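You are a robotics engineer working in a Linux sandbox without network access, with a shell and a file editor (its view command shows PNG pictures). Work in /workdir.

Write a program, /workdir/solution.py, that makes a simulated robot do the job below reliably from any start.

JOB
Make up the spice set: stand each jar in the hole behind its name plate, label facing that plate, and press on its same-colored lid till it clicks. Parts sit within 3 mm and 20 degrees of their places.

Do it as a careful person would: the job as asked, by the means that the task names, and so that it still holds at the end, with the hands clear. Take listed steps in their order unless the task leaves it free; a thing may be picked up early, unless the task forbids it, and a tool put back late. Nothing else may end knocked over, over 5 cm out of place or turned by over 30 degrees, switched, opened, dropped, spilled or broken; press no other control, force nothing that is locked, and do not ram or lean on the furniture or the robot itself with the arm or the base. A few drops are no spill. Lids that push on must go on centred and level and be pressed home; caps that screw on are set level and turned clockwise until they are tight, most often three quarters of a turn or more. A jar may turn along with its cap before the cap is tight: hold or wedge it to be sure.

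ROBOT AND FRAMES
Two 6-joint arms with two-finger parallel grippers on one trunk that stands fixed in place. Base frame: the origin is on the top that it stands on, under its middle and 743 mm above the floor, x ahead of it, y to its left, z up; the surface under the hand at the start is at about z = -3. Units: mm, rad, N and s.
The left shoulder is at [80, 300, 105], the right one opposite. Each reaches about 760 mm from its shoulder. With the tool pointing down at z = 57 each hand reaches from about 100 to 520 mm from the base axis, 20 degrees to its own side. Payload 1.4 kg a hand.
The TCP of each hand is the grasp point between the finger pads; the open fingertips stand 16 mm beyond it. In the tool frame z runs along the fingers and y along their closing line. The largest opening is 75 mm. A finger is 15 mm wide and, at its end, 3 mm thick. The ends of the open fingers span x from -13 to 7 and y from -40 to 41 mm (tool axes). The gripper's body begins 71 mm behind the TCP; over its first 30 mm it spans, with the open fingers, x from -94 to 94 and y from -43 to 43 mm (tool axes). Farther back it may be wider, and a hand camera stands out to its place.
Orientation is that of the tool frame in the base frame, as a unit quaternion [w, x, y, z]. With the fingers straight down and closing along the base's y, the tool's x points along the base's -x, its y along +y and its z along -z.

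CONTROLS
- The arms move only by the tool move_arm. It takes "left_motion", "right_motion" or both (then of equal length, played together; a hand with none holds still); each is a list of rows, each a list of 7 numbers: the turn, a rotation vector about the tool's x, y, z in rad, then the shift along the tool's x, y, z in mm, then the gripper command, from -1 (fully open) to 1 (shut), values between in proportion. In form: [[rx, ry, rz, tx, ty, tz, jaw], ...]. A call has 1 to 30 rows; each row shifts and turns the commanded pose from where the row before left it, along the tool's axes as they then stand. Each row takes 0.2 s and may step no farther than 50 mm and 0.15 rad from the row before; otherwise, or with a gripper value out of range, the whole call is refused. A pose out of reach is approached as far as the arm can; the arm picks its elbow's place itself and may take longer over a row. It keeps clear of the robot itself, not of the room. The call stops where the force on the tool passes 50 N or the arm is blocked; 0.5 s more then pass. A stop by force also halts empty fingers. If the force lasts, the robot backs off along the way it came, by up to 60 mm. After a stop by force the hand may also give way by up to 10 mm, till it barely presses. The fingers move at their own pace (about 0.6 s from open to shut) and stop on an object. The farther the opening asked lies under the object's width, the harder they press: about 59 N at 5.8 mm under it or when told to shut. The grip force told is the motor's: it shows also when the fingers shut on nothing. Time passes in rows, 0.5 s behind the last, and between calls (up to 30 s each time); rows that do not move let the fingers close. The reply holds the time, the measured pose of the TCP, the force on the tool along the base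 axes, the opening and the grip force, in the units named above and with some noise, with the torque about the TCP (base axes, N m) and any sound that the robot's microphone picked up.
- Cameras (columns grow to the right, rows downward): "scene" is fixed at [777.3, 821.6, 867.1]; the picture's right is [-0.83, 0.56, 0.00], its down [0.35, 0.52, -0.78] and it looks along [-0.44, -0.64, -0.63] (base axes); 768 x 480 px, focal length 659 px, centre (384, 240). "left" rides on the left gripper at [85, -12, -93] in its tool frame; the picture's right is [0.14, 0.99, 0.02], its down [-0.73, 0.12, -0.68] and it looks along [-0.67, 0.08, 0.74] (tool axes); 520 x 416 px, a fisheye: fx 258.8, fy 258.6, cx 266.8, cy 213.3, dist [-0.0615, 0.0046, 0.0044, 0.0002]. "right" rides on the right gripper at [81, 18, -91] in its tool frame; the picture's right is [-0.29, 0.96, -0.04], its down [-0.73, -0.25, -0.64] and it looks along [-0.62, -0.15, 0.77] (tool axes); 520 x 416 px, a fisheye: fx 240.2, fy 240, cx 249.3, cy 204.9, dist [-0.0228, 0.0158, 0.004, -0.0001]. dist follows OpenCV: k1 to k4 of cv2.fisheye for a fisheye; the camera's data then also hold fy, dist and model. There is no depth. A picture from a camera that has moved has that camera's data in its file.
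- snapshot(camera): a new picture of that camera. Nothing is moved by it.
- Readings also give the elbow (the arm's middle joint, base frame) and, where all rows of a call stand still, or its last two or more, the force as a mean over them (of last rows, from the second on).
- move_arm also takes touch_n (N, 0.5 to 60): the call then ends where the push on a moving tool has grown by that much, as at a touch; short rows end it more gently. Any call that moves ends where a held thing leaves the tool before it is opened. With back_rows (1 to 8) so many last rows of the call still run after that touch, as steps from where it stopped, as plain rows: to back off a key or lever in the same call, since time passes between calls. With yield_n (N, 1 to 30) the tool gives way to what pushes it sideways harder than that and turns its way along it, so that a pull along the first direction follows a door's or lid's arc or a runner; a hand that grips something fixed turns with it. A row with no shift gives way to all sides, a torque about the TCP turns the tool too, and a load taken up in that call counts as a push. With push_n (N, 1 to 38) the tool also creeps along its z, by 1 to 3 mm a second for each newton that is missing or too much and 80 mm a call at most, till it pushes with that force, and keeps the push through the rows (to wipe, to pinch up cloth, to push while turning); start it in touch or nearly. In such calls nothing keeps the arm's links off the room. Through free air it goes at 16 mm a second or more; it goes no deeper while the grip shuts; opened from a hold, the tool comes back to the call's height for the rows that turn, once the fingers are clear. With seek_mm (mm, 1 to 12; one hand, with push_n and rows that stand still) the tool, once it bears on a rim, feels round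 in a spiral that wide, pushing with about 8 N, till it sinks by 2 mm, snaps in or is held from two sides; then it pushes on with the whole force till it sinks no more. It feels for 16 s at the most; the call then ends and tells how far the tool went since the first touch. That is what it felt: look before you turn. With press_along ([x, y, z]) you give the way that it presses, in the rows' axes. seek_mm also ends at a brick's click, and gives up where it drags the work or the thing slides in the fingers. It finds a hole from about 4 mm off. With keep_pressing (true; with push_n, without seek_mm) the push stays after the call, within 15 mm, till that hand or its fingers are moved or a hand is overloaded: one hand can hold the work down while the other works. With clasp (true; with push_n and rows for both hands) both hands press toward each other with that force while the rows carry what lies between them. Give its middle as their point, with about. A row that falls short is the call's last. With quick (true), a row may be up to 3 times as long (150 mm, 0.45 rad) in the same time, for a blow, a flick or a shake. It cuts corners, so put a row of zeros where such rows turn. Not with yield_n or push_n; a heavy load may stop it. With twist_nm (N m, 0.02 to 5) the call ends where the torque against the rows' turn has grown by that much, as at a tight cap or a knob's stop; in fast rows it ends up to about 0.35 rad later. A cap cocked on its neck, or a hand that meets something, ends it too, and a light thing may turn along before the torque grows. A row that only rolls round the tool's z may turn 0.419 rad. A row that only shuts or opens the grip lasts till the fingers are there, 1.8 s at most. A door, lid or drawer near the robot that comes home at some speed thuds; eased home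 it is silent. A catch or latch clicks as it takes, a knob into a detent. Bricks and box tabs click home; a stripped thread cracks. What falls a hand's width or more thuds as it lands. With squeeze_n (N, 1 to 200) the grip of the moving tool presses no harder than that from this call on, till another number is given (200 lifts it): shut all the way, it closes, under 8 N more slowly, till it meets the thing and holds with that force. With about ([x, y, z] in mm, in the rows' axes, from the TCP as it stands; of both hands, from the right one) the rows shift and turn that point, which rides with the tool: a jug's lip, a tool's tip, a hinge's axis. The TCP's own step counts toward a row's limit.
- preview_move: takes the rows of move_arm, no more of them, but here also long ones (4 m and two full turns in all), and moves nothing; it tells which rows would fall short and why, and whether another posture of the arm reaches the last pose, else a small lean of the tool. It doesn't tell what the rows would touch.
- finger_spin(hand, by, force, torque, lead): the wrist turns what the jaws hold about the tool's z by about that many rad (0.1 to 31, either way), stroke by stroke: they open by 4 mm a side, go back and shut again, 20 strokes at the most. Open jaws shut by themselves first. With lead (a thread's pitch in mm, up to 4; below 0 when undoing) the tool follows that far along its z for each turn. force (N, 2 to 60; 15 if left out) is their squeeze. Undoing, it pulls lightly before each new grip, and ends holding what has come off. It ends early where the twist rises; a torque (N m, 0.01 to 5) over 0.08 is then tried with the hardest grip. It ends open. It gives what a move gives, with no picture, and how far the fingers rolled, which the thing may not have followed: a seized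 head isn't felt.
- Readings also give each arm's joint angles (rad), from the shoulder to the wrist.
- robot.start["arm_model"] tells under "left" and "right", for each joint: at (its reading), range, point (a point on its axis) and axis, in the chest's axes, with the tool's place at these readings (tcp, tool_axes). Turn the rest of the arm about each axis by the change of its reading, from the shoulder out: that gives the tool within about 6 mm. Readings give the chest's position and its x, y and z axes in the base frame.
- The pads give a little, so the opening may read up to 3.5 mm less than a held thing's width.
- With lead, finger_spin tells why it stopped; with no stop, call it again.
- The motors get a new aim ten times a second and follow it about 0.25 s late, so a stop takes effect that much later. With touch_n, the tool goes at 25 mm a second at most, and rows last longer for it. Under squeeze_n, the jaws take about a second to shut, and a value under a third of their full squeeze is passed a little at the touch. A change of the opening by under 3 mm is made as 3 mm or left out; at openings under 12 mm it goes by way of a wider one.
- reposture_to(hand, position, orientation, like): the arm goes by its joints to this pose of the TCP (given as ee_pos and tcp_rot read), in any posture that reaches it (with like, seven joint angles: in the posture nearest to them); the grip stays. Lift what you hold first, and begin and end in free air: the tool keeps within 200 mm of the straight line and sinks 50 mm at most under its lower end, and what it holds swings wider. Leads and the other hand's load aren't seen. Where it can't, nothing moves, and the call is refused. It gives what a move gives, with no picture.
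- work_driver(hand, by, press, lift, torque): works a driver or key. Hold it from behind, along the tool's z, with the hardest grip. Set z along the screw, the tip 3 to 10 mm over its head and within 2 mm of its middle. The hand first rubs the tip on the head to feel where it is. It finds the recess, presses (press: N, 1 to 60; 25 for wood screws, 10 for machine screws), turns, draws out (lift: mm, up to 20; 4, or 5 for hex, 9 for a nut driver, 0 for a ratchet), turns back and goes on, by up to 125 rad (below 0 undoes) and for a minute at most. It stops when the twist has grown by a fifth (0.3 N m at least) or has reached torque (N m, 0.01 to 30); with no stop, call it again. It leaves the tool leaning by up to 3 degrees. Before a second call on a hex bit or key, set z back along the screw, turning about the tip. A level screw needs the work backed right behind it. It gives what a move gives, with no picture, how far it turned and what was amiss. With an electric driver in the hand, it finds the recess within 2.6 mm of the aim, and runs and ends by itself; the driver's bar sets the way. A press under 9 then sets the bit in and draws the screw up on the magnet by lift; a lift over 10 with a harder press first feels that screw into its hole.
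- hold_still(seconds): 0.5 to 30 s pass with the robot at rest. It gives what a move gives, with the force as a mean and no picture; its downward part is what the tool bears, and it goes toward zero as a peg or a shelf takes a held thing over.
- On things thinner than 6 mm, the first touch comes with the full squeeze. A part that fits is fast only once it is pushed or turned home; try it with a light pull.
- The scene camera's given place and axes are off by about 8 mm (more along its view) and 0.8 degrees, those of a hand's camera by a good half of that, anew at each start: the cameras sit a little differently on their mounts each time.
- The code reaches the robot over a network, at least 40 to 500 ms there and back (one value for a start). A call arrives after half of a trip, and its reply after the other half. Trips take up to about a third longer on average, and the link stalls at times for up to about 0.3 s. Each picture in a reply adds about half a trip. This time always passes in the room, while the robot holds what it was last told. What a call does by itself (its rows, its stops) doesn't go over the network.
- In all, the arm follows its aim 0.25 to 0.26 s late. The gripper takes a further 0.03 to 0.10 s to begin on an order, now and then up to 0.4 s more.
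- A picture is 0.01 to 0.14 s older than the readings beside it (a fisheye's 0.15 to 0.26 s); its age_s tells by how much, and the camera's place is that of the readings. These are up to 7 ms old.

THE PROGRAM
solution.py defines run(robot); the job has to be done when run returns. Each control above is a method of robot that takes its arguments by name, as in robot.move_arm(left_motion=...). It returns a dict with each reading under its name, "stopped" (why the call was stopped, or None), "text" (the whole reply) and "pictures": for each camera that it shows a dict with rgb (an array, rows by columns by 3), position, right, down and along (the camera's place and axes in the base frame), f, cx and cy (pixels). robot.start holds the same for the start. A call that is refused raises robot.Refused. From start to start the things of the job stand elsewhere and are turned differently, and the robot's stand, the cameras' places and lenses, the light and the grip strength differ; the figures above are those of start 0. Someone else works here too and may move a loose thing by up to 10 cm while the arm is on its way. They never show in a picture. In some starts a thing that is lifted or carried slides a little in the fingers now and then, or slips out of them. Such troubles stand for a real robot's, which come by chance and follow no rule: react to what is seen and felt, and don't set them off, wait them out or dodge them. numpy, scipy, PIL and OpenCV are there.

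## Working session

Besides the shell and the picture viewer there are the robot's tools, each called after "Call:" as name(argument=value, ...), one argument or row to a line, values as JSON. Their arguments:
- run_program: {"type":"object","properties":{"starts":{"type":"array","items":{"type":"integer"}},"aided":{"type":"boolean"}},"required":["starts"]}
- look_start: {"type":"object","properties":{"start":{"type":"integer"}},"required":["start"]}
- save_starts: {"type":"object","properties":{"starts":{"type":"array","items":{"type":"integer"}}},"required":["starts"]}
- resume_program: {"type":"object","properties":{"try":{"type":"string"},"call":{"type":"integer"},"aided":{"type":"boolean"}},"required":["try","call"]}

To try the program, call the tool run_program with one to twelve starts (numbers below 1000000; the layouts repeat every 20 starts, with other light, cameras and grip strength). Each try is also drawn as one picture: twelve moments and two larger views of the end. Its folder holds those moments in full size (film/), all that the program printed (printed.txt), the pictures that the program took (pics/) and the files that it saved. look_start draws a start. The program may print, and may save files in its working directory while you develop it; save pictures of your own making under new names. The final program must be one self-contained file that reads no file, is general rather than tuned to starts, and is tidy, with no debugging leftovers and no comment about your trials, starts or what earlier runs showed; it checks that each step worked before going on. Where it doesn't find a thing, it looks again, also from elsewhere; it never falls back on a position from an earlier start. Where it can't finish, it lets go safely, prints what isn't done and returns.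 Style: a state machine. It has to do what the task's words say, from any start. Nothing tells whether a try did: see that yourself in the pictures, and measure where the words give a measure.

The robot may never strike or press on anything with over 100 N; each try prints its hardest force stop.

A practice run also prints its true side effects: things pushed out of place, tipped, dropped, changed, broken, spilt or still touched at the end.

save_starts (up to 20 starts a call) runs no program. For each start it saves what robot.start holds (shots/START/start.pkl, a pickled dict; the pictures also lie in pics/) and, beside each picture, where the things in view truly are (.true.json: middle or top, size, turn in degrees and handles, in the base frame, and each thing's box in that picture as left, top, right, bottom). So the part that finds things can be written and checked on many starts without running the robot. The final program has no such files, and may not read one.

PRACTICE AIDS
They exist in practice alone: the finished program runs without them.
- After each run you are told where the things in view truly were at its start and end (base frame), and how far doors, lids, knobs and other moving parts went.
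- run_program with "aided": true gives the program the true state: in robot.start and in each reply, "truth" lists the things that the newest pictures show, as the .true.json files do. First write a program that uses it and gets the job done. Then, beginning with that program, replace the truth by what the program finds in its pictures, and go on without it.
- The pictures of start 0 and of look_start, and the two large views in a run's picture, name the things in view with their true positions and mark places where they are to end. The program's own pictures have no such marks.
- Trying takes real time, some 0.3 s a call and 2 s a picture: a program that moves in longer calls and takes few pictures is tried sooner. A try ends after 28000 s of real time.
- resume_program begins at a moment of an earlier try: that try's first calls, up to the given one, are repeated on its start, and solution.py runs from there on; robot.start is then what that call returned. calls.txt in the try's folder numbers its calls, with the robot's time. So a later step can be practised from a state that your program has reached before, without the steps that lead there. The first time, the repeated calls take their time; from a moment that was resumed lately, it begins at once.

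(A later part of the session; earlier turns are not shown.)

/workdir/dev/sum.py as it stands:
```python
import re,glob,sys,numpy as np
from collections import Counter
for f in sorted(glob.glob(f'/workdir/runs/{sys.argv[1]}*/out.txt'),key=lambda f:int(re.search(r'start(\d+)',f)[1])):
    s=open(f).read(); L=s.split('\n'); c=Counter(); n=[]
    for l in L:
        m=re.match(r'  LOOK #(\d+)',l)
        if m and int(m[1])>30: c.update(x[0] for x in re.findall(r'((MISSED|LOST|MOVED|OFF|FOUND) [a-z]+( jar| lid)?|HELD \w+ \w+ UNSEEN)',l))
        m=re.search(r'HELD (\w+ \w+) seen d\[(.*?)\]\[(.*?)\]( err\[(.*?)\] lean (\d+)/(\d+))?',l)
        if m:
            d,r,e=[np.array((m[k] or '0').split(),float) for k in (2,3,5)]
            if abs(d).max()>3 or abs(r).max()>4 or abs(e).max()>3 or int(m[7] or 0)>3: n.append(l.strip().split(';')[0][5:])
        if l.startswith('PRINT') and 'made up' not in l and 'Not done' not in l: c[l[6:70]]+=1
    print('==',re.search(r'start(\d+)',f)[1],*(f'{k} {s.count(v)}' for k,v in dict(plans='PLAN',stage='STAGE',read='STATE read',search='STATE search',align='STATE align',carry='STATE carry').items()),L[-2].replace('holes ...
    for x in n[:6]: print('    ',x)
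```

Call:
run_program(
  starts=[41,42,51,35,37,38,39,52,53,49,50],
  aided=true,
)

```text
start 41: the program ran to its end; ended at 576 s after 285 calls; force stops 0; side effects: none; picture: runs/017_start41/film.png
truly, at the start (base frame, mm): wooden spice rack middle [349.0, 12.0, 14.0], turned -98.0 degrees; basil jar middle [504.0, 173.0, 29.0], turned -98.0 degrees; chili jar middle [260.0, 321.0, 29.0], turned -101.0 degrees; curry jar middle [573.0, 349.0, 29.0], turned -78.0 degrees; sage jar middle [300.0, 216.0, 29.0], turned -115.0 degrees; clove jar middle [537.0, 66.0, 29.0], turned -98.0 degrees; mace jar middle [442.0, 220.0, 29.0], turned -103.0 degrees; green jar lid middle [191.0, -106.0, 13.0], turned 86.0 degrees; red jar lid middle [460.0, -173.0, 13.0], turned 30.0 degrees; yellow jar lid middle [368.0, -159.0, 13.0], turned 83.0 degrees; blue jar lid middle [153.0, -268.0, 13.0], turned 104.0 degrees; black jar lid middle [210.0, 6.0, 13.0], turned 95.0 degrees; pink jar lid middle [388.0, -232.0, 13.0], turned 96.0 degrees; white bulb middle [379.0, 569.0, 27.0], turned 29.0 degrees; tall mug middle [670.0, 167.0, 53.0], turned 94.0 degrees; yellow peg light middle [324.0, 590.0, 22.0], turned 29.0 degrees
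truly, at the end (base frame, mm): wooden spice rack middle [349.0, 12.0, 14.0], turned -98.0 degrees; basil jar middle [415.0, 80.0, 43.0], turned -99.0 degrees; chili jar middle [404.0, 4.0, 43.0], turned -99.0 degrees; curry jar middle [393.0, -70.0, 43.0], turned -99.0 degrees; sage jar middle [328.0, 93.0, 43.0], turned -99.0 degrees; clove jar middle [317.0, 18.0, 43.0], turned -98.0 degrees; mace jar middle [307.0, -58.0, 43.0], turned -99.0 degrees; green jar lid middle [415.0, 80.0, 82.0], turned 16.0 degrees; red jar lid middle [404.0, 4.0, 82.0], turned -29.0 degrees; yellow jar lid middle [393.0, -70.0, 82.0], turned 143.0 degrees; blue jar lid middle [328.0, 93.0, 82.0], turned -41.0 degrees; black jar lid middle [317.0, 18.0, 82.0], turned -6.0 degrees; pink jar lid middle [307.0, -58.0, 82.0], turned 49.0 degrees; white bulb middle [379.0, 569.0, 27.0], turned 29.0 degrees; yellow peg light middle [324.0, 590.0, 22.0], turned 29.0 degrees; yellow peg light middle [357.0, 608.0, 22.0], turned 29.0 degrees
The spice set is made up.

start 42: the program ran to its end; ended at 706 s after 352 calls; force stops 0; side effects: none; picture: runs/017_start42/film.png
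truly, at the start (base frame, mm): wooden spice rack middle [500.0, -24.0, 14.0], turned 21.0 degrees; basil jar middle [377.0, 247.0, 30.0], turned 16.0 degrees; chili jar middle [288.0, 223.0, 30.0], turned -87.0 degrees; curry jar middle [468.0, 252.0, 30.0], turned -115.0 degrees; sage jar middle [158.0, 41.0, 30.0], turned 67.0 degrees; clove jar middle [298.0, 98.0, 30.0], turned 69.0 degrees; mace jar middle [188.0, 194.0, 30.0], turned -82.0 degrees; green jar lid middle [242.0, -285.0, 13.0], turned 105.0 degrees; red jar lid middle [532.0, -333.0, 13.0], turned 123.0 degrees; yellow jar lid middle [400.0, -199.0, 13.0], turned 134.0 degrees; blue jar lid middle [387.0, -386.0, 13.0], turned 90.0 degrees; black jar lid middle [340.0, -92.0, 13.0], turned 117.0 degrees; pink jar lid middle [410.0, -265.0, 13.0], turned 60.0 degrees; kraft paper roll middle [472.0, 474.0, 122.0], turned 151.0 degrees; red peg light middle [258.0, 440.0, 24.0], turned 159.0 degrees; red peg light middle [274.0, 482.0, 24.0], turned 159.0 degrees
truly, at the end (base frame, mm): wooden spice rack middle [500.0, -24.0, 14.0], turned 21.0 degrees; basil jar middle [402.0, 1.0, 45.0], turned 21.0 degrees; chili jar middle [479.0, 31.0, 45.0], turned 20.0 degrees; curry jar middle [554.0, 61.0, 45.0], turned 20.0 degrees; sage jar middle [437.0, -87.0, 45.0], turned 21.0 degrees; clove jar middle [514.0, -57.0, 45.0], turned 20.0 degrees; mace jar middle [590.0, -27.0, 45.0], turned 19.0 degrees; green jar lid middle [402.0, 1.0, 87.0], turned 50.0 degrees; red jar lid middle [479.0, 31.0, 87.0], turned -131.0 degrees; yellow jar lid middle [554.0, 61.0, 87.0], turned 140.0 degrees; blue jar lid middle [437.0, -87.0, 87.0], turned 53.0 degrees; black jar lid middle [514.0, -57.0,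 87.0], turned -131.0 degrees; pink jar lid middle [590.0, -27.0, 87.0], turned 18.0 degrees; red peg light middle [258.0, 440.0, 24.0], turned 159.0 degrees; red peg light middle [217.0, 456.0, 24.0], turned 159.0 degrees; red peg light middle [274.0, 482.0, 24.0], turned 159.0 degrees
carry: the arm fell short
The spice set is made up.

start 51: the program ran to its end; ended at 532 s after 279 calls; force stops 0; side effects: none; picture: runs/017_start51/film.png
truly, at the start (base frame, mm): wooden spice rack middle [386.0, -27.0, 13.0], turned -108.0 degrees; basil jar middle [460.0, 225.0, 28.0], turned 3.0 degrees; chili jar middle [280.0, 371.0, 28.0], turned -123.0 degrees; curry jar middle [416.0, 321.0, 28.0], turned -78.0 degrees; sage jar middle [267.0, 200.0, 28.0], turned -102.0 degrees; clove jar middle [415.0, 157.0, 28.0], turned -70.0 degrees; mace jar middle [340.0, 188.0, 28.0], turned -91.0 degrees; green jar lid middle [170.0, -240.0, 12.0], turned 56.0 degrees; red jar lid middle [427.0, -249.0, 12.0], turned -52.0 degrees; yellow jar lid middle [334.0, -183.0, 12.0], turned 149.0 degrees; blue jar lid middle [157.0, -306.0, 12.0], turned 96.0 degrees; black jar lid middle [146.0, -6.0, 12.0], turned 57.0 degrees; pink jar lid middle [357.0, -256.0, 12.0], turned 89.0 degrees; red peg light middle [458.0, 464.0, 22.0], turned 131.0 degrees; red peg light middle [432.0, 495.0, 22.0], turned 131.0 degrees; red peg light middle [491.0, 492.0, 22.0], turned 131.0 degrees
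truly, at the end (base frame, mm): wooden spice rack middle [386.0, -27.0, 13.0], turned -108.0 degrees; basil jar middle [466.0, 33.0, 43.0], turned -107.0 degrees; chili jar middle [442.0, -44.0, 43.0], turned -110.0 degrees; curry jar middle [418.0, -120.0, 43.0], turned -106.0 degrees; sage jar middle [377.0, 59.0, 43.0], turned -110.0 degrees; clove jar middle [353.0, -18.0, 43.0], turned -108.0 degrees; mace jar middle [329.0, -93.0, 43.0], turned -107.0 degrees; green jar lid middle [466.0, 33.0, 85.0], turned -24.0 degrees; red jar lid middle [442.0, -44.0, 85.0], turned 53.0 degrees; yellow jar lid middle [418.0, -120.0, 85.0], turned 160.0 degrees; blue jar lid middle [377.0, 59.0, 85.0], turned 78.0 degrees; black jar lid middle [353.0, -18.0, 85.0], turned 59.0 degrees; pink jar lid middle [329.0, -93.0, 85.0], turned 64.0 degrees; tall mug middle [165.0, 506.0, 51.0], turned -118.0 degrees; red peg light middle [458.0, 464.0, 22.0], turned 131.0 degrees; red peg light middle [432.0, 495.0, 22.0], turned 131.0 degrees
The spice set is made up.

start 35: the program ran to its end; ended at 597 s after 294 calls; force stops 0; side effects: none; picture: runs/017_start35/film.png
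truly, at the start (base frame, mm): wooden spice rack middle [350.0, -69.0, 13.0], turned 179.0 degrees; basil jar middle [512.0, 203.0, 29.0], turned -124.0 degrees; chili jar middle [234.0, 314.0, 29.0], turned -108.0 degrees; curry jar middle [534.0, 279.0, 29.0], turned -49.0 degrees; sage jar middle [343.0, 150.0, 29.0], turned -100.0 degrees; clove jar middle [418.0, 141.0, 29.0], turned -94.0 degrees; mace jar middle [256.0, 168.0, 29.0], turned -76.0 degrees; green jar lid middle [240.0, -284.0, 12.0], turned 86.0 degrees; red jar lid middle [485.0, -288.0, 12.0], turned -10.0 degrees; yellow jar lid middle [376.0, -239.0, 12.0], turned 96.0 degrees; blue jar lid middle [311.0, -369.0, 12.0], turned 163.0 degrees; black jar lid middle [198.0, -190.0, 12.0], turned 79.0 degrees; pink jar lid middle [276.0, -220.0, 12.0], turned 82.0 degrees; white bulb middle [398.0, 442.0, 25.0], turned 33.0 degrees; yellow peg light middle [342.0, 459.0, 20.0], turned 33.0 degrees; yellow peg light middle [373.0, 480.0, 20.0], turned 33.0 degrees
truly, at the end (base frame, mm): wooden spice rack middle [350.0, -69.0, 13.0], turned 179.0 degrees; basil jar middle [431.0, -129.0, 44.0], turned 179.0 degrees; chili jar middle [348.0, -128.0, 44.0], turned -180.0 degrees; curry jar middle [266.0, -125.0, 44.0], turned 179.0 degrees; sage jar middle [432.0, -36.0, 44.0], turned 179.0 degrees; clove jar middle [351.0, -35.0, 44.0], turned 179.0 degrees; mace jar middle [269.0, -33.0, 44.0], turned 179.0 degrees; green jar lid middle [431.0, -129.0, 86.0], turned 49.0 degrees; red jar lid middle [348.0, -128.0, 86.0], turned 67.0 degrees; yellow jar lid middle [266.0, -125.0, 86.0], turned -138.0 degrees; blue jar lid middle [432.0, -36.0, 86.0], turned -68.0 degrees; black jar lid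 middle [351.0, -35.0, 86.0], turned -18.0 degrees; pink jar lid middle [269.0, -33.0, 86.0], turned -12.0 degrees; yellow peg light middle [342.0, 459.0, 20.0], turned 33.0 degrees; white bulb middle [398.0, 442.0, 25.0], turned 33.0 degrees; red peg light middle [321.0, 492.0, 20.0], turned 33.0 degrees
The spice set is made up.

start 37: the program ran to its end; ended at 540 s after 286 calls; force stops 0; side effects: none; picture: runs/017_start37/film.png
truly, at the start (base frame, mm): wooden spice rack middle [277.0, -124.0, 6.0], turned 94.0 degrees; basil jar middle [469.0, 90.0, 21.0], turned -82.0 degrees; chili jar middle [294.0, 266.0, 21.0], turned -143.0 degrees; curry jar middle [495.0, 199.0, 21.0], turned -102.0 degrees; sage jar middle [220.0, 83.0, 21.0], turned -83.0 degrees; clove jar middle [359.0, 90.0, 21.0], turned -106.0 degrees; mace jar middle [201.0, 155.0, 21.0], turned 125.0 degrees; green jar lid middle [159.0, -350.0, 5.0], turned 171.0 degrees; red jar lid middle [408.0, -420.0, 5.0], turned -97.0 degrees; yellow jar lid middle [484.0, -162.0, 5.0], turned 75.0 degrees; blue jar lid middle [238.0, -434.0, 5.0], turned -92.0 degrees; black jar lid middle [234.0, -315.0, 5.0], turned 134.0 degrees; pink jar lid middle [497.0, -266.0, 5.0], turned -95.0 degrees; white bulb middle [334.0, 442.0, 20.0], turned 56.0 degrees; yellow peg light middle [277.0, 436.0, 15.0], turned 56.0 degrees; yellow peg light middle [298.0, 467.0, 15.0], turned 56.0 degrees
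truly, at the end (base frame, mm): wooden spice rack middle [277.0, -124.0, 6.0], turned 94.0 degrees; basil jar middle [229.0, -202.0, 35.0], turned 93.0 degrees; chili jar middle [224.0, -127.0, 35.0], turned 93.0 degrees; curry jar middle [218.0, -55.0, 35.0], turned 97.0 degrees; sage jar middle [315.0, -195.0, 35.0], turned 94.0 degrees; clove jar middle [310.0, -123.0, 35.0], turned 95.0 degrees; mace jar middle [303.0, -49.0, 35.0], turned 94.0 degrees; green jar lid middle [229.0, -202.0, 72.0], turned 147.0 degrees; red jar lid middle [224.0, -127.0, 72.0], turned -51.0 degrees; yellow jar lid middle [218.0, -55.0, 72.0], turned -137.0 degrees; blue jar lid middle [315.0, -195.0, 72.0], turned -56.0 degrees; black jar lid middle [310.0, -123.0, 72.0], turned 14.0 degrees; pink jar lid middle [303.0, -49.0, 72.0], turned -27.0 degrees; white bulb middle [334.0, 442.0, 20.0], turned 56.0 degrees; drilled wooden block middle [307.0, 506.0, -1.0], turned -124.0 degrees; gold star middle [376.0, 503.0, 24.0], turned -124.0 degrees
The spice set is made up.

start 38: the program ran to its end; ended at 547 s after 282 calls; force stops 0; side effects: none; picture: runs/017_start38/film.png
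truly, at the start (base frame, mm): wooden spice rack middle [346.0, -91.0, 16.0], turned 179.0 degrees; basil jar middle [501.0, 109.0, 31.0], turned -96.0 degrees; chili jar middle [145.0, 168.0, 31.0], turned -52.0 degrees; curry jar middle [397.0, 178.0, 31.0], turned -68.0 degrees; sage jar middle [314.0, 56.0, 31.0], turned -98.0 degrees; clove jar middle [423.0, 43.0, 31.0], turned -83.0 degrees; mace jar middle [209.0, 74.0, 31.0], turned -140.0 degrees; green jar lid middle [215.0, -341.0, 15.0], turned 67.0 degrees; red jar lid middle [515.0, -425.0, 15.0], turned 84.0 degrees; yellow jar lid middle [477.0, -241.0, 15.0], turned 91.0 degrees; blue jar lid middle [444.0, -401.0, 15.0], turned 118.0 degrees; black jar lid middle [371.0, -260.0, 15.0], turned 100.0 degrees; pink jar lid middle [326.0, -343.0, 15.0], turned 86.0 degrees; yellow peg light middle [349.0, 478.0, 25.0], turned 85.0 degrees; red peg light middle [307.0, 481.0, 25.0], turned 85.0 degrees; white bulb middle [400.0, 513.0, 30.0], turned 85.0 degrees
truly, at the end (base frame, mm): wooden spice rack middle [346.0, -91.0, 16.0], turned 179.0 degrees; basil jar middle [422.0, -147.0, 45.0], turned 179.0 degrees; chili jar middle [346.0, -145.0, 45.0], turned 176.0 degrees; curry jar middle [269.0, -144.0, 45.0], turned -177.0 degrees; sage jar middle [423.0, -59.0, 45.0], turned 178.0 degrees; clove jar middle [346.0, -59.0, 45.0], turned 179.0 degrees; mace jar middle [270.0, -56.0, 45.0], turned 178.0 degrees; green jar lid middle [422.0, -147.0, 84.0], turned -97.0 degrees; red jar lid middle [346.0, -145.0, 84.0], turned 130.0 degrees; yellow jar lid middle [269.0, -144.0, 84.0], turned 167.0 degrees; blue jar lid middle [423.0, -59.0, 84.0], turned -85.0 degrees; black jar lid middle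 [346.0, -59.0, 84.0], turned 60.0 degrees; pink jar lid middle [270.0, -56.0, 84.0], turned 161.0 degrees; red peg light middle [266.0, 485.0, 25.0], turned 85.0 degrees; red peg light middle [307.0, 481.0, 25.0], turned 85.0 degrees; yellow peg light middle [349.0, 478.0, 25.0], turned 85.0 degrees
The spice set is made up.

start 39: the program ran to its end; ended at 672 s after 312 calls; force stops 0; side effects: none; picture: runs/017_start39/film.png
truly, at the start (base frame, mm): wooden spice rack middle [471.0, -99.0, 10.0], turned 11.0 degrees; basil jar middle [394.0, 200.0, 24.0], turned -120.0 degrees; chili jar middle [157.0, 172.0, 24.0], turned 135.0 degrees; curry jar middle [488.0, 207.0, 24.0], turned -101.0 degrees; sage jar middle [305.0, 21.0, 24.0], turned -93.0 degrees; clove jar middle [283.0, 117.0, 24.0], turned -52.0 degrees; mace jar middle [278.0, 254.0, 24.0], turned -98.0 degrees; green jar lid middle [231.0, -295.0, 9.0], turned 124.0 degrees; red jar lid middle [513.0, -360.0, 9.0], turned 141.0 degrees; yellow jar lid middle [261.0, -114.0, 9.0], turned 99.0 degrees; blue jar lid middle [436.0, -413.0, 9.0], turned 144.0 degrees; black jar lid middle [138.0, -132.0, 9.0], turned 107.0 degrees; pink jar lid middle [362.0, -298.0, 9.0], turned 112.0 degrees; white bulb middle [291.0, 510.0, 28.0], turned 87.0 degrees; yellow peg light middle [238.0, 470.0, 22.0], turned 87.0 degrees; yellow peg light middle [240.0, 513.0, 22.0], turned 87.0 degrees
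truly, at the end (base frame, mm): wooden spice rack middle [471.0, -99.0, 10.0], turned 11.0 degrees; basil jar middle [391.0, -63.0, 38.0], turned 10.0 degrees; chili jar middle [461.0, -47.0, 38.0], turned 7.0 degrees; curry jar middle [532.0, -34.0, 38.0], turned 11.0 degrees; sage jar middle [407.0, -143.0, 38.0], turned 12.0 degrees; clove jar middle [479.0, -130.0, 38.0], turned 11.0 degrees; mace jar middle [549.0, -114.0, 38.0], turned 12.0 degrees; green jar lid middle [391.0, -63.0, 75.0], turned -144.0 degrees; red jar lid middle [461.0, -47.0, 75.0], turned -84.0 degrees; yellow jar lid middle [532.0, -34.0, 75.0], turned -18.0 degrees; blue jar lid middle [407.0, -143.0, 75.0], turned 88.0 degrees; black jar lid middle [479.0, -130.0, 75.0], turned -28.0 degrees; pink jar lid middle [549.0, -114.0, 75.0], turned 154.0 degrees; yellow peg light middle [238.0, 470.0, 22.0], turned 87.0 degrees; red peg light middle [193.0, 473.0, 22.0], turned 87.0 degrees; white bulb middle [291.0, 510.0, 28.0], turned 87.0 degrees
The spice set is made up.

start 52: the program ran to its end; ended at 513 s after 269 calls; force stops 0; side effects: none; picture: runs/017_start52/film.png
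truly, at the start (base frame, mm): wooden spice rack middle [406.0, -49.0, 7.0], turned 15.0 degrees; basil jar middle [508.0, 158.0, 22.0], turned -75.0 degrees; chili jar middle [312.0, 292.0, 22.0], turned -126.0 degrees; curry jar middle [405.0, 222.0, 22.0], turned -31.0 degrees; sage jar middle [179.0, 40.0, 22.0], turned -2.0 degrees; clove jar middle [343.0, 134.0, 22.0], turned -52.0 degrees; mace jar middle [244.0, 180.0, 22.0], turned -68.0 degrees; green jar lid middle [189.0, -293.0, 6.0], turned -53.0 degrees; red jar lid middle [333.0, -307.0, 6.0], turned 47.0 degrees; yellow jar lid middle [425.0, -201.0, 6.0], turned -140.0 degrees; blue jar lid middle [319.0, -373.0, 6.0], turned 100.0 degrees; black jar lid middle [168.0, -127.0, 6.0], turned 119.0 degrees; pink jar lid middle [419.0, -293.0, 6.0], turned 107.0 degrees; red peg light middle [365.0, 413.0, 17.0], turned 114.0 degrees; red peg light middle [325.0, 395.0, 17.0], turned 114.0 degrees; yellow peg light middle [404.0, 431.0, 17.0], turned 114.0 degrees
truly, at the end (base frame, mm): wooden spice rack middle [406.0, -49.0, 7.0], turned 15.0 degrees; basil jar middle [316.0, -14.0, 37.0], turned 14.0 degrees; chili jar middle [391.0, 7.0, 37.0], turned 13.0 degrees; curry jar middle [468.0, 26.0, 37.0], turned 15.0 degrees; sage jar middle [340.0, -101.0, 37.0], turned 14.0 degrees; clove jar middle [415.0, -83.0, 37.0], turned 14.0 degrees; mace jar middle [492.0, -61.0, 37.0], turned 14.0 degrees; green jar lid middle [316.0, -14.0, 77.0], turned -84.0 degrees; red jar lid middle [391.0, 7.0, 77.0], turned 86.0 degrees; yellow jar lid middle [468.0, 26.0, 77.0], turned -65.0 degrees; blue jar lid middle [340.0, -101.0, 77.0], turned -155.0 degrees; black jar lid middle [415.0, -83.0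, 77.0], turned 54.0 degrees; pink jar lid middle [492.0, -61.0, 77.0], turned 19.0 degrees; red peg light middle [325.0, 395.0, 17.0], turned 114.0 degrees; red peg light middle [308.0, 433.0, 17.0], turned 114.0 degrees; red peg light middle [365.0, 413.0, 17.0], turned 114.0 degrees
The spice set is made up.

start 53: the program ran to its end; ended at 513 s after 262 calls; force stops 0; side effects: none; picture: runs/017_start53/film.png
truly, at the start (base frame, mm): wooden spice rack middle [360.0, -9.0, 6.0], turned 178.0 degrees; basil jar middle [442.0, 201.0, 21.0], turned -24.0 degrees; chili jar middle [231.0, 314.0, 21.0], turned -90.0 degrees; curry jar middle [404.0, 302.0, 21.0], turned -138.0 degrees; sage jar middle [239.0, 151.0, 21.0], turned -102.0 degrees; clove jar middle [307.0, 152.0, 21.0], turned -51.0 degrees; mace jar middle [344.0, 279.0, 21.0], turned -66.0 degrees; red jar lid middle [517.0, -313.0, 5.0], turned 66.0 degrees; yellow jar lid middle [476.0, -185.0, 5.0], turned 58.0 degrees; blue jar lid middle [284.0, -364.0, 5.0], turned -152.0 degrees; black jar lid middle [292.0, -223.0, 5.0], turned 94.0 degrees; pink jar lid middle [262.0, -299.0, 5.0], turned 72.0 degrees; yellow peg light middle [414.0, 460.0, 18.0], turned 74.0 degrees; red peg light middle [371.0, 473.0, 18.0], turned 74.0 degrees; polka dot tree ornament middle [593.0, 346.0, 68.0], turned 136.0 degrees; red peg light middle [328.0, 485.0, 18.0], turned 74.0 degrees
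truly, at the end (base frame, mm): wooden spice rack middle [360.0, -9.0, 6.0], turned 178.0 degrees; basil jar middle [434.0, -67.0, 35.0], turned -179.0 degrees; chili jar middle [357.0, -64.0, 35.0], turned 177.0 degrees; curry jar middle [283.0, -63.0, 35.0], turned 177.0 degrees; sage jar middle [435.0, 20.0, 35.0], turned 178.0 degrees; clove jar middle [362.0, 22.0, 35.0], turned 178.0 degrees; mace jar middle [286.0, 25.0, 35.0], turned 177.0 degrees; green jar lid middle [434.0, -67.0, 74.0], turned 8.0 degrees; red jar lid middle [357.0, -64.0, 74.0], turned 132.0 degrees; yellow jar lid middle [283.0, -63.0, 74.0], turned -25.0 degrees; blue jar lid middle [435.0, 20.0, 74.0], turned 19.0 degrees; black jar lid middle [362.0, 22.0, 74.0], turned -16.0 degrees; pink jar lid middle [286.0, 25.0, 74.0], turned 157.0 degrees; white bulb middle [475.0, 488.0, 24.0], turned 74.0 degrees; drilled wooden block middle [422.0, 547.0, 0.0], turned -106.0 degrees; polka dot tree ornament middle [593.0, 346.0, 68.0], turned 136.0 degrees
The spice set is made up.

start 49: the program ran to its end; ended at 638 s after 264 calls; force stops 0; side effects: none; picture: runs/017_start49/film.png
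truly, at the start (base frame, mm): wooden spice rack middle [176.0, -41.0, 6.0], turned -89.0 degrees; basil jar middle [329.0, 183.0, 21.0], turned 65.0 degrees; chili jar middle [154.0, 213.0, 21.0], turned -52.0 degrees; curry jar middle [417.0, 231.0, 21.0], turned -2.0 degrees; sage jar middle [369.0, 5.0, 21.0], turned -114.0 degrees; clove jar middle [477.0, 102.0, 21.0], turned -60.0 degrees; mace jar middle [240.0, 141.0, 21.0], turned -66.0 degrees; green jar lid middle [194.0, -274.0, 5.0], turned 118.0 degrees; red jar lid middle [539.0, -294.0, 5.0], turned 108.0 degrees; yellow jar lid middle [481.0, -90.0, 5.0], turned 46.0 degrees; blue jar lid middle [344.0, -290.0, 5.0], turned 112.0 degrees; black jar lid middle [432.0, -216.0, 5.0], turned 110.0 degrees; pink jar lid middle [534.0, -183.0, 5.0], turned 112.0 degrees; white bulb middle [280.0, 520.0, 19.0], turned 87.0 degrees; yellow peg light middle [233.0, 485.0, 14.0], turned 87.0 degrees; yellow peg light middle [235.0, 523.0, 14.0], turned 87.0 degrees
truly, at the end (base frame, mm): wooden spice rack middle [176.0, -41.0, 6.0], turned -89.0 degrees; basil jar middle [228.0, 36.0, 35.0], turned -88.0 degrees; chili jar middle [231.0, -40.0, 35.0], turned -90.0 degrees; curry jar middle [232.0, -116.0, 35.0], turned -85.0 degrees; sage jar middle [141.0, 34.0, 35.0], turned -89.0 degrees; clove jar middle [142.0, -41.0, 35.0], turned -92.0 degrees; mace jar middle [145.0, -118.0, 35.0], turned -89.0 degrees; green jar lid middle [228.0, 36.0, 74.0], turned -22.0 degrees; red jar lid middle [231.0, -40.0, 74.0], turned 68.0 degrees; yellow jar lid middle [232.0, -116.0, 74.0], turned -2.0 degrees; blue jar lid middle [141.0, 34.0, 74.0], turned 137.0 degrees; black jar lid middle [142.0, -41.0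, 74.0], turned -51.0 degrees; pink jar lid middle [145.0, -118.0, 74.0], turned -151.0 degrees; yellow peg light middle [233.0, 485.0, 14.0], turned 87.0 degrees; red peg light middle [194.0, 488.0, 14.0], turned 87.0 degrees; white bulb middle [280.0, 520.0, 19.0], turned 87.0 degrees
The spice set is made up.

start 50: the program ran to its end; ended at 554 s after 281 calls; force stops 0; side effects: none; picture: runs/017_start50/film.png
truly, at the start (base frame, mm): wooden spice rack middle [445.0, 25.0, 14.0], turned 9.0 degrees; basil jar middle [424.0, 163.0, 30.0], turned -69.0 degrees; chili jar middle [176.0, 364.0, 30.0], turned 83.0 degrees; curry jar middle [265.0, 270.0, 30.0], turned -97.0 degrees; sage jar middle [164.0, 118.0, 30.0], turned -83.0 degrees; clove jar middle [257.0, 138.0, 30.0], turned -80.0 degrees; mace jar middle [193.0, 237.0, 30.0], turned -76.0 degrees; green jar lid middle [352.0, -230.0, 13.0], turned 115.0 degrees; red jar lid middle [561.0, -284.0, 13.0], turned 107.0 degrees; yellow jar lid middle [456.0, -141.0, 13.0], turned 84.0 degrees; blue jar lid middle [260.0, -295.0, 13.0], turned 125.0 degrees; black jar lid middle [280.0, -160.0, 13.0], turned -65.0 degrees; pink jar lid middle [418.0, -215.0, 13.0], turned 24.0 degrees; red peg light middle [188.0, 489.0, 22.0], turned 140.0 degrees; yellow peg light middle [158.0, 514.0, 22.0], turned 140.0 degrees; red peg light middle [132.0, 482.0, 22.0], turned 140.0 degrees
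truly, at the end (base frame, mm): wooden spice rack middle [445.0, 25.0, 14.0], turned 9.0 degrees; basil jar middle [355.0, 69.0, 45.0], turned 9.0 degrees; chili jar middle [435.0, 82.0, 45.0], turned 9.0 degrees; curry jar middle [516.0, 95.0, 45.0], turned 7.0 degrees; sage jar middle [371.0, -22.0, 45.0], turned 8.0 degrees; clove jar middle [449.0, -11.0, 45.0], turned 9.0 degrees; mace jar middle [531.0, 3.0, 45.0], turned 7.0 degrees; green jar lid middle [355.0, 69.0, 87.0], turned 102.0 degrees; red jar lid middle [435.0, 82.0, 87.0], turned -157.0 degrees; yellow jar lid middle [516.0, 95.0, 87.0], turned 39.0 degrees; blue jar lid middle [371.0, -22.0, 87.0], turned -75.0 degrees; black jar lid middle [449.0, -11.0, 87.0], turned -96.0 degrees; pink jar lid middle [531.0, 3.0, 87.0], turned -12.0 degrees; white bulb middle [215.0, 582.0, 27.0], turned 140.0 degrees; drilled wooden block middle [144.0, 559.0, 6.0], turned -40.0 degrees; gold star middle [154.0, 632.0, 32.0], turned -40.0 degrees
truly, parts that move: printer cover turns from 0 (shut) to 105 (open) degrees: -0 at the start, -0 to -0 on the way, -0 at the end
The spice set is made up.
```

```bash
cd /workdir && ls && ls runs | tail -15 && python3 dev/sum.py 017 2>&1 | tail -60
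```

```text
build.sh
data
dev
exp
pics
runs
shots
solution.py
src
start0
tmp
016_start30
016_start32
016_start33
016_start34
017_start35
017_start37
017_start38
017_start39
017_start41
017_start42
017_start49
017_start50
017_start51
017_start52
017_start53
== 35 plans 13 stage 0 read 1 search 2 align 12 carry 12 1.073 cpu 56 MB 263 {'MISSED pink jar': 2, 'FOUND pink jar': 1}
== 37 plans 13 stage 0 read 1 search 2 align 12 carry 12 0.968 cpu 58 MB 263 {'MISSED yellow lid': 2, 'FOUND yellow lid': 1}
== 38 plans 13 stage 0 read 0 search 2 align 12 carry 12 0.997 cpu 55 MB 262 {'MISSED black jar': 2, 'FOUND black jar': 1}
     #100 left n=7 HELD yellow jar seen d[1.6 -0.1 6.3][-0.4 -2.3 0.2] err[-0.3 0.9 0.5] lean 2/1
== 39 plans 14 stage 2 read 0 search 0 align 14 carry 14 0.948 cpu 59 MB 264 
     #99 left n=1 HELD yellow jar seen d[4.4 -0.9 11.3][-1.5 -4.0 0.3] err[-0.3 -1.6 1.5] lean 4/0
     #160 right n=6 HELD red jar seen d[2.7 0.1 3.6][0.1 -0.2 -0.0] err[-0.8 -0.6 0.7] lean 0/0
== 41 plans 12 stage 0 read 0 search 0 align 12 carry 12 1.004 cpu 51 MB 262 
== 42 plans 15 stage 2 read 1 search 0 align 15 carry 16 1.079 cpu 58 MB 265 {'carry: the arm fell short': 1, 'MISSED black jar': 1}
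== 49 plans 12 stage 0 read 1 search 0 align 12 carry 12 0.994 cpu 56 MB 260 
== 50 plans 12 stage 0 read 1 search 0 align 12 carry 12 1.073 cpu 51 MB 264 
== 51 plans 12 stage 0 read 1 search 0 align 12 carry 12 1.059 cpu 54 MB 260 {'MISSED green jar': 2}
     #43 left n=4 HELD yellow jar seen d[-3.3 -0.5 22.3][1.2 10.4 -0.8] err[9.1 -5.9 -11.6] lean 12/2
     #48 left n=4 HELD yellow jar seen d[-0.0 0.4 -0.1][0.1 -0.3 -0.5] err[11.4 -6.4 -8.9] lean 0/11
     #156 right n=0 HELD green lid seen d[0.6 0.1 -1.3][-0.0 -0.8 0.0] err[11.2 -5.0 -0.1] lean 1/0
     #182 right n=5 HELD blue lid seen d[0.5 0.1 -1.1][-0.0 -0.5 -0.0] err[-0.3 1.0 3.6] lean 1/1
== 52 plans 12 stage 0 read 1 search 0 align 12 carry 12 1.031 cpu 48 MB 262 
== 53 plans 12 stage 0 read 1 search 0 align 12 carry 12 0.990 cpu 53 MB 263 
```

```bash
cd /workdir && wc -l src/* && cat build.sh && cat src/10_job.py
```

```text
   143 src/01_geometry.py
   131 src/02_arm.py
   167 src/03_parts.py
   238 src/04_vision.py
   118 src/05_estimator.py
    89 src/06_print.py
   481 src/07_world.py
   237 src/08_planner.py
    90 src/09_controls.py
   412 src/10_job.py
  2106 total
#!/bin/sh
# ./build.sh -> final file; ./build.sh dev -> with practice hooks
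cd /workdir; cat src/*.py > solution.py
[ "$1" = dev ] && cat dev/hooks.py >> solution.py
[ -n "$2" ] && cat $2 >> solution.py
python3 -c "import runpy; runpy.run_path('solution.py')" && wc -l solution.py
# --------------------------------------------------------------------------------------------
# The job, as a state machine
# --------------------------------------------------------------------------------------------

# Tool poses for the first look round: x, y toward the arm's own side, z, azimuth and tilt.
SURVEY = ((290, 300, 155, 25, 8), (290, 270, 205, -20, 18), (270, 270, 145, -80, 6),
          (350, 130, 135, -135, 0), (370, 90, 180, -35, 16), (330, 110, 135, 55, 0))
SEARCH_POINTS = grid(np.arange(90, 660, 40), np.arange(-520, 521, 40), [40]).reshape(-1, 3)
SEARCH_PATCHES = length(SEARCH_POINTS[:, None] - SEARCH_POINTS) < 95
PRESS_FORCES = (6, 12, 18, 24, 30, 36, 42)
MOST_CARRIES, MOST_SEARCHES, MOST_READINGS, MOST_TRIES = 9, 24, 3, 4
MOST_MISHAPS, MISHAPS_TO_LET_GO = 25, 30
SEARCHES_TILL_ASTRAY = 3
FALLEN_LEAN = 12 * DEG


class State(Enum):
    SURVEY = auto()
    CHOOSE = auto()
    SEARCH = auto()
    READ = auto()
    APPROACH = auto()
    GRIP = auto()
    CARRY = auto()
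    ALIGN = auto()
    LOWER = auto()
    PRESS = auto()
    RELEASE = auto()
    RECOVER = auto()
    INSPECT = auto()
    LET_GO = auto()
    FINISH = auto()
    DONE = auto()


class Job:
    """Each state is a method of the same name that returns the next state."""

    def __init__(self, robot):
        self.robot = robot
        self.world = World(robot.start)
        self.planner = Planner(self.world)
        self.controls = Controls(robot, self.world)
        self.arm = self.planner.arms[0]
        self.aim = self.arm.tool
        self.subject = self.move = self.source = None
        self.carries, self.searches, self.readings = Counter(), Counter(), Counter()
        self.tries = self.mishaps = 0
        self.put_off, self.chances = set(), {}
        self.inspected = False
        self.stops = [(arm, values) for arm in self.planner.arms for values in SURVEY]
        self.survey_views = []

    def run(self):
        state = State.SURVEY
        while state is not State.DONE:
            try:
                state = getattr(self, state.name.lower())()
            except Exception as trouble:
                print(f"{state.name.lower()}: {trouble}")
                state = self.after_mishap()
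        print("\n".join(self.shortcomings()) or "The spice set is made up.")

    def after_mishap(self):
        """Whatever has gone wrong, the load is made safe first."""
        self.mishaps += 1
        if self.mishaps < MISHAPS_TO_LET_GO:
            return State.RECOVER
        return State.LET_GO if self.mishaps == MISHAPS_TO_LET_GO else State.DONE

    # What is to be, and what is

    def jar_of(self, lid):
        return self.world.jars[COLOURS.index(lid.paint)]

    def goal_of(self, thing):
        world = self.world
        if thing.shape is Lid:
            return world.place_of(self.jar_of(thing)) @ pose(LID_SEAT * world.scale * UP)
        return world.place_of(world.rack) @ pose(HOLES[thing.hole] * world.scale, about(UP, -np.pi / 2 - thing.facing))

    def is_at_hand(self, thing):
        return thing.stay and thing not in self.put_off and self.carries[thing] < MOST_CARRIES

    def is_read(self, jar):
        return jar.hole is not None and jar.facing is not None

    def is_seated(self, jar):
        """A jar that has merely fallen into its hole does not count; it is set down anew."""
        if not (jar.stay and self.world.rack.stay and self.is_read(jar)) or jar.astray and jar.shape is Jar:
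            return False
        miss = difference(self.goal_of(jar), self.world.place_of(jar))
        return length(miss[:3]) < 3.5 and length(miss[3:5]) < 5 * DEG and abs(miss[5]) < 13 * DEG

    def shortcomings(self):
        for jar in self.world.jars:
            if not self.is_seated(jar):
                yield f"Not done: the {jar} does not stand in its hole with its label toward the plate."
        for lid in self.world.lids:
            yield f"Not done: the {lid} has not clicked onto its jar."

    def read_labels(self):
        """Gives each jar the hole whose plate bears its name, once no other match comes close."""
        jars = self.world.jars
        readings = [read_label(jar.prints[0], self.world.rack.prints) for jar in jars]
        fits = np.array([reading.fits if jar.hole is None else 2 * np.eye(len(HOLES))[jar.hole]
                         for jar, reading in zip(jars, readings)])
        best = linear_sum_assignment(fits, maximize=True)
        for row, hole in zip(*best):
            barred = fits.copy()
            barred[row, hole] = -10
            if fits[best].sum() - barred[linear_sum_assignment(barred, maximize=True)].sum() > 0.16:
                jars[row].hole = hole
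            if readings[row].certainty > (0.65 if jars[row].facing is None else 0.8):
                jars[row].facing = readings[row].facing

    # Shared moves

    def use(self, arm):
        """Makes this the working arm, after parking the one that worked before."""
        if self.arm is not arm:
            self.travel(self.planner.parking(self.arm))
        self.arm = arm

    def travel(self, tool):
        self.aim = tool
        self.controls.follow(self.arm, self.planner.route(self.arm, tool))

    def look_at(self, points, normals, subject):
        viewpoint = self.planner.viewpoint(points, normals, subject)
        if viewpoint:
            self.use(viewpoint[0])
            self.travel(viewpoint[1])
            self.controls.set_opening(self.arm, FULL_OPENING)
            self.controls.look(self.arm.name)

    def look_at_label(self, jar, facing):
        place, normals = self.world.place_of(jar), level(facing + np.linspace(-0.7, 0.7, 5))
        points = (RADIUS * normals + (BAND_LOW + BAND_HIGH) / 2 * UP) * self.world.scale
        self.look_at(apply(place, points), turn(place, normals), jar)

    def sees(self, thing):
        """Whether the working hand's camera shows the thing, at the first or a second look."""
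        return any(self.controls.look(self.arm.name) is thing.seen_in for _ in range(2))

    def destination(self):
        """Where the held thing is to be set down, going by the latest estimates."""
        move = self.move
        if not move.final:
            return move.place
        goal = self.goal_of(move.thing)
        return pose(origin(goal), upright(move.place if move.thing.shape is Lid else goal)[:3, :3])

    def tool_over_destination(self, height):
        return shifted(self.destination(), height * UP) @ inverse(self.arm.held.grip)

    def depth_of_seat(self):
        return self.move.thing.shape.seat_depth * self.world.scale if self.move.final else 0.0

    def height_to_clear(self, thing, place, tool):
        """How far the fingers have to rise from this tool pose to stand well above the thing."""
        return apply(place, thing.shape.skin * self.world.scale)[:, 2].max() - apply(tool, PINCH)[0, 2] + 20

    def begin(self, move):
        """Starts a carry, or puts it off till another one has made room."""
        if np.isinf(move.cost):
            self.put_off.add(move.thing)
            return State.CHOOSE
        self.move = move
        return State.APPROACH

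    def divert_to_table(self):
        """Sends the held thing to a bare spot, or back to where it was, to be taken anew."""
        spots = np.reshape(self.planner.free_spots(self.arm.held, origin(self.arm.tool)), (-1, 1, 4, 4))
        place = self.planner.easiest_place(self.arm, self.move.hold.opening, (spots @ TURNS).reshape(-1, 4, 4))
        self.move.place, self.move.final = self.source if place is None else place, False
        return State.CARRY

    # The states

    def survey(self):
        world, views = self.world, self.survey_views
        if not views:
            pictures = self.robot.start["pictures"]
            for name, arm in world.arms.items():
                arm.calibrate_camera(world.prepare(name, pictures[name]).picture)
            views += [world.observe(name, pictures[name]) for name in ("scene", *SIDES)]
        while self.stops:
            arm, values = self.stops.pop(0)
            self.use(arm)
            self.travel(self.planner.raised(arm, station(arm, *values)))
            views.append(self.controls.look(arm.name))
            arm.calibrate_camera(views[-1].picture)
            if values is SURVEY[-1]:
                views.append(self.controls.look("scene"))
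        for view in views:
            view.linearise(world.estimator.values)
            world.terrain.carve(view)
        world.terrain.finish(world.distance)
        return State.CHOOSE

    def choose(self):
        world = self.world
        if self.mishaps >= MOST_MISHAPS:
            return State.FINISH
        for thing in world.things:
            if not thing.confirmed and self.searches[thing] < MOST_SEARCHES:
                self.subject = thing
                return State.SEARCH
        if not world.rack.stay:
            return State.FINISH
        self.read_labels()
        jars, lids = (list(filter(self.is_at_hand, things)) for things in (world.jars, world.lids))
        for thing in jars + lids:
            if lean_of(world.place_of(thing)) > FALLEN_LEAN:
                return self.begin(self.planner.move_upright(thing))
        unread = [jar for jar in jars if not self.is_read(jar)]
        if unread:
            self.subject = min(unread, key=lambda jar: (self.carries[jar], self.readings[jar], jar.facing is not None))
            return State.READ
        if self.plan([jar for jar in jars if not self.is_seated(jar)], SIDES["left"]):
            return State.APPROACH
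        if self.plan([lid for lid in lids if self.is_seated(self.jar_of(lid))], SIDES["right"]):
            return State.APPROACH
        return State.FINISH if self.inspected else State.INSPECT

    def plan(self, things, side):
        """Picks the next carry; far goals come first, while nothing stands in the way to them."""
        goals = {thing: self.goal_of(thing) for thing in things if self.world.has_room(thing, self.goal_of(thing))}
        moves = []
        for thing in sorted(goals, key=lambda thing: -length(origin(goals[thing]) - arm_root(side))):
            moves.append(self.planner.move_to(thing, goals[thing]))
            if moves[-1].cost < 4 * MOVE_COST:
                break
        self.move = min(moves, key=lambda move: move.cost, default=None)
        return bool(self.move and np.isfinite(self.move.cost))

    def search(self):
        """Takes a second look at a thing seen only once, or seeks a lost one where it most likely is."""
        thing, world = self.subject, self.world
        self.searches[thing] += 1
        thing.misses += 1
        thing.astray |= self.searches[thing] > SEARCHES_TILL_ASTRAY
        chances = self.chances.setdefault(thing, 1 / np.hypot(length(SEARCH_POINTS - origin(thing.last_place)), 100))
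        if thing.stay:
            self.look_at(apply(world.place_of(thing), thing.shape.skin[::3]) + 10 * UP, UP, thing)
        else:
            patch = SEARCH_PATCHES[(SEARCH_PATCHES @ chances).argmax()]
            chances[patch] *= 0.7
            self.look_at(SEARCH_POINTS[patch], UP, thing)
            points = apply(inverse(self.arm.tool @ self.arm.mount), SEARCH_POINTS)
            chances[self.arm.open_picture.shows(points) & (length(points) < 260)] *= 0.75
        if thing.missing:
            self.controls.look("scene")
        if thing.confirmed:
            del self.chances[thing]
        return State.CHOOSE

    def read(self):
        """Looks at a label from where it shows best; if that fails, turns the jar toward an arm."""
        jar, rack = self.subject, self.world.rack
        self.readings[jar] += 1
        blurred = [np.median(plate.sharpness) < 0.55 for plate in rack.prints]
        if any(blurred) and self.readings[rack] < MOST_READINGS:
            self.readings[rack] += 1
            self.look_at(apply(self.world.place_of(rack), PLATES[blurred] * self.world.scale), UP, rack)
        facing = read_label(jar.prints[0], rack.prints).facing
        if self.readings[jar] % MOST_READINGS:
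            self.look_at_label(jar, facing)
            return State.CHOOSE
        return self.begin(self.planner.move_into_sight(jar, facing))

    def approach(self):
        move, world = self.move, self.world
        thing, expected = move.thing, world.place_of(move.thing)
        self.carries[thing] += 1
        self.use(move.arm)
        clearing = self.height_to_clear(thing, expected, expected @ move.grasp)
        self.controls.set_opening(self.arm, move.hold.opening)
        self.travel(shifted(expected @ move.grasp, clearing * UP))
        if not self.sees(thing):
            world.lose(thing)
            return State.CHOOSE
        change = difference(expected, world.place_of(thing))
        if not thing.confirmed or length(change[:3]) > 10 or length(change[3:]) > 10 * DEG:
            return State.CHOOSE
        self.controls.align(self.arm, shifted(world.place_of(thing) @ move.grasp, (clearing - 6) * UP))
        return State.GRIP

    def grip(self):
        thing, arm, world = self.move.thing, self.arm, self.world
        self.source = world.place_of(thing)
        tool = self.source @ self.move.grasp
        self.controls.advance(arm, tool, 2 * GENTLE_SHIFT)
        self.controls.align(arm, tool)
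        self.controls.set_opening(arm, 0)
        if not -4.5 < arm.opening - self.move.hold.width < 2.5:
            world.lose(thing)
            raise Interrupted(f"the fingers did not close on the {thing}")
        world.take(thing, arm)
        if lean_of(self.source) > FALLEN_LEAN:
            thing.forget_facing()
        self.tries = self.searches[thing] = 0
        self.inspected = self.controls.clicked = False
        self.controls.advance(arm, shifted(arm.tool, 30 * UP), 2 * GENTLE_SHIFT)
        return State.CARRY

    def carry(self):
        self.travel(self.tool_over_destination(self.depth_of_seat() + 16 + SLIDE_ROOM))
        return State.ALIGN

    def align(self):
        arm, thing = self.arm, self.arm.held
        self.tries += 1
        for _ in range(3):
            self.sees(thing)
            tool = self.tool_over_destination(self.depth_of_seat() + 6)
            miss = origin(self.destination()) - origin(self.world.place_of(thing))
            slant = lean_of(inverse(self.destination()) @ self.world.place_of(thing))
            self.controls.align(arm, tool, origin(thing.grip))
            if length(miss[:2]) < 8 and slant < 5 * DEG:
                break
        return State.LOWER

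    def lower(self):
        arm, depth = self.arm, self.depth_of_seat()

        def height():
            return self.world.place_of(arm.held)[2, 3] - self.destination()[2, 3]

        self.controls.clicked = False
        for aim in (depth - 9, -3) if depth > 10 else (-3,):
            self.controls.advance(arm, self.tool_over_destination(aim))
            if depth and height() > depth - 2.5:
                self.controls.stir(arm, 5)
            if depth and height() > depth - 2.5 and not self.controls.clicked:
                self.controls.follow(arm, [self.tool_over_destination(depth + 15)], GENTLE_SHIFT)
                return State.ALIGN if self.tries < MOST_TRIES else self.divert_to_table()
        return State.PRESS if self.move.final and arm.held.shape is Lid else State.RELEASE

    def press(self):
        self.controls.press(self.arm, PRESS_FORCES)
        if self.controls.clicked:
            return State.RELEASE
        self.controls.follow(self.arm, [self.tool_over_destination(self.depth_of_seat() + 15)], GENTLE_SHIFT)
        return State.ALIGN if self.tries < MOST_TRIES else self.divert_to_table()

    def release(self):
        arm, thing, world = self.arm, self.arm.held, self.world
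        clearing = self.height_to_clear(thing, world.place_of(thing), arm.tool) + 5
        place = upright(world.place_of(thing))
        thing.astray = not self.move.final and self.move.place[2, 3] > 1
        self.put_off.clear()
        if not self.move.final:
            world.settle(thing, place, SET_DOWN_SIGMA)
            if thing.astray:
                world.lose(thing)
        elif thing.shape is Lid:
            world.lose(thing)
            world.lids.remove(thing)
            self.jar_of(thing).shape = ClosedJar
        else:
            world.settle(thing, pose(origin(self.destination()), place[:3, :3]), SEATED_SIGMA)
        self.controls.set_opening(arm, self.move.hold.opening)
        self.controls.follow(arm, [shifted(arm.tool, clearing * UP)], 2 * GENTLE_SHIFT)
        self.sees(self.jar_of(thing) if self.move.final else thing)
        return State.CHOOSE

    def recover(self):
        """After an interrupted move: finds out whether the load is still there, and backs off."""
        arm, thing = self.arm, self.arm.held
        self.controls.relax(arm)
        if thing and thing.shape is Lid and self.move.final and self.controls.clicked:
            return State.RELEASE
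        if thing and arm.opening < 0.5 * self.move.hold.width:
            print(f"The {thing} slipped out of the fingers.")
            self.world.lose(thing)
            thing.astray = True
            thing.forget_facing()
        else:
            self.planner.shun(arm, self.aim)
        if not arm.held:
            self.controls.set_opening(arm, min(arm.opening + FINGER_ROOM, FULL_OPENING))
        self.controls.follow(arm, [self.planner.raised(arm, arm.tool)], 2 * GENTLE_SHIFT)
        if self.stops:
            return State.SURVEY
        return self.divert_to_table() if arm.held else State.CHOOSE

    def inspect(self):
        world = self.world
        self.inspected = True
        self.look_at(apply(world.place_of(world.rack), (HOLES + JAR_HEIGHT * UP) * world.scale), UP, None)
        return State.CHOOSE

    def let_go(self):
        """As a last resort, lowers the load onto whatever is beneath it and opens the fingers."""
        arm, world = self.arm, self.world
        if arm.held:
            skin = apply(world.place_of(arm.held), arm.held.shape.skin * world.scale)
            drop = np.argmax(world.clearance(skin - np.arange(400)[:, None, None] * UP).min(1) < 1)
            self.controls.advance(arm, shifted(arm.tool, -drop * UP))
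            world.lose(arm.held)
            self.controls.set_opening(arm, self.move.hold.opening)
        return State.FINISH

    def finish(self):
        self.travel(self.planner.parking(self.arm))
        return State.DONE


def run(robot):
    Job(robot).run()
```

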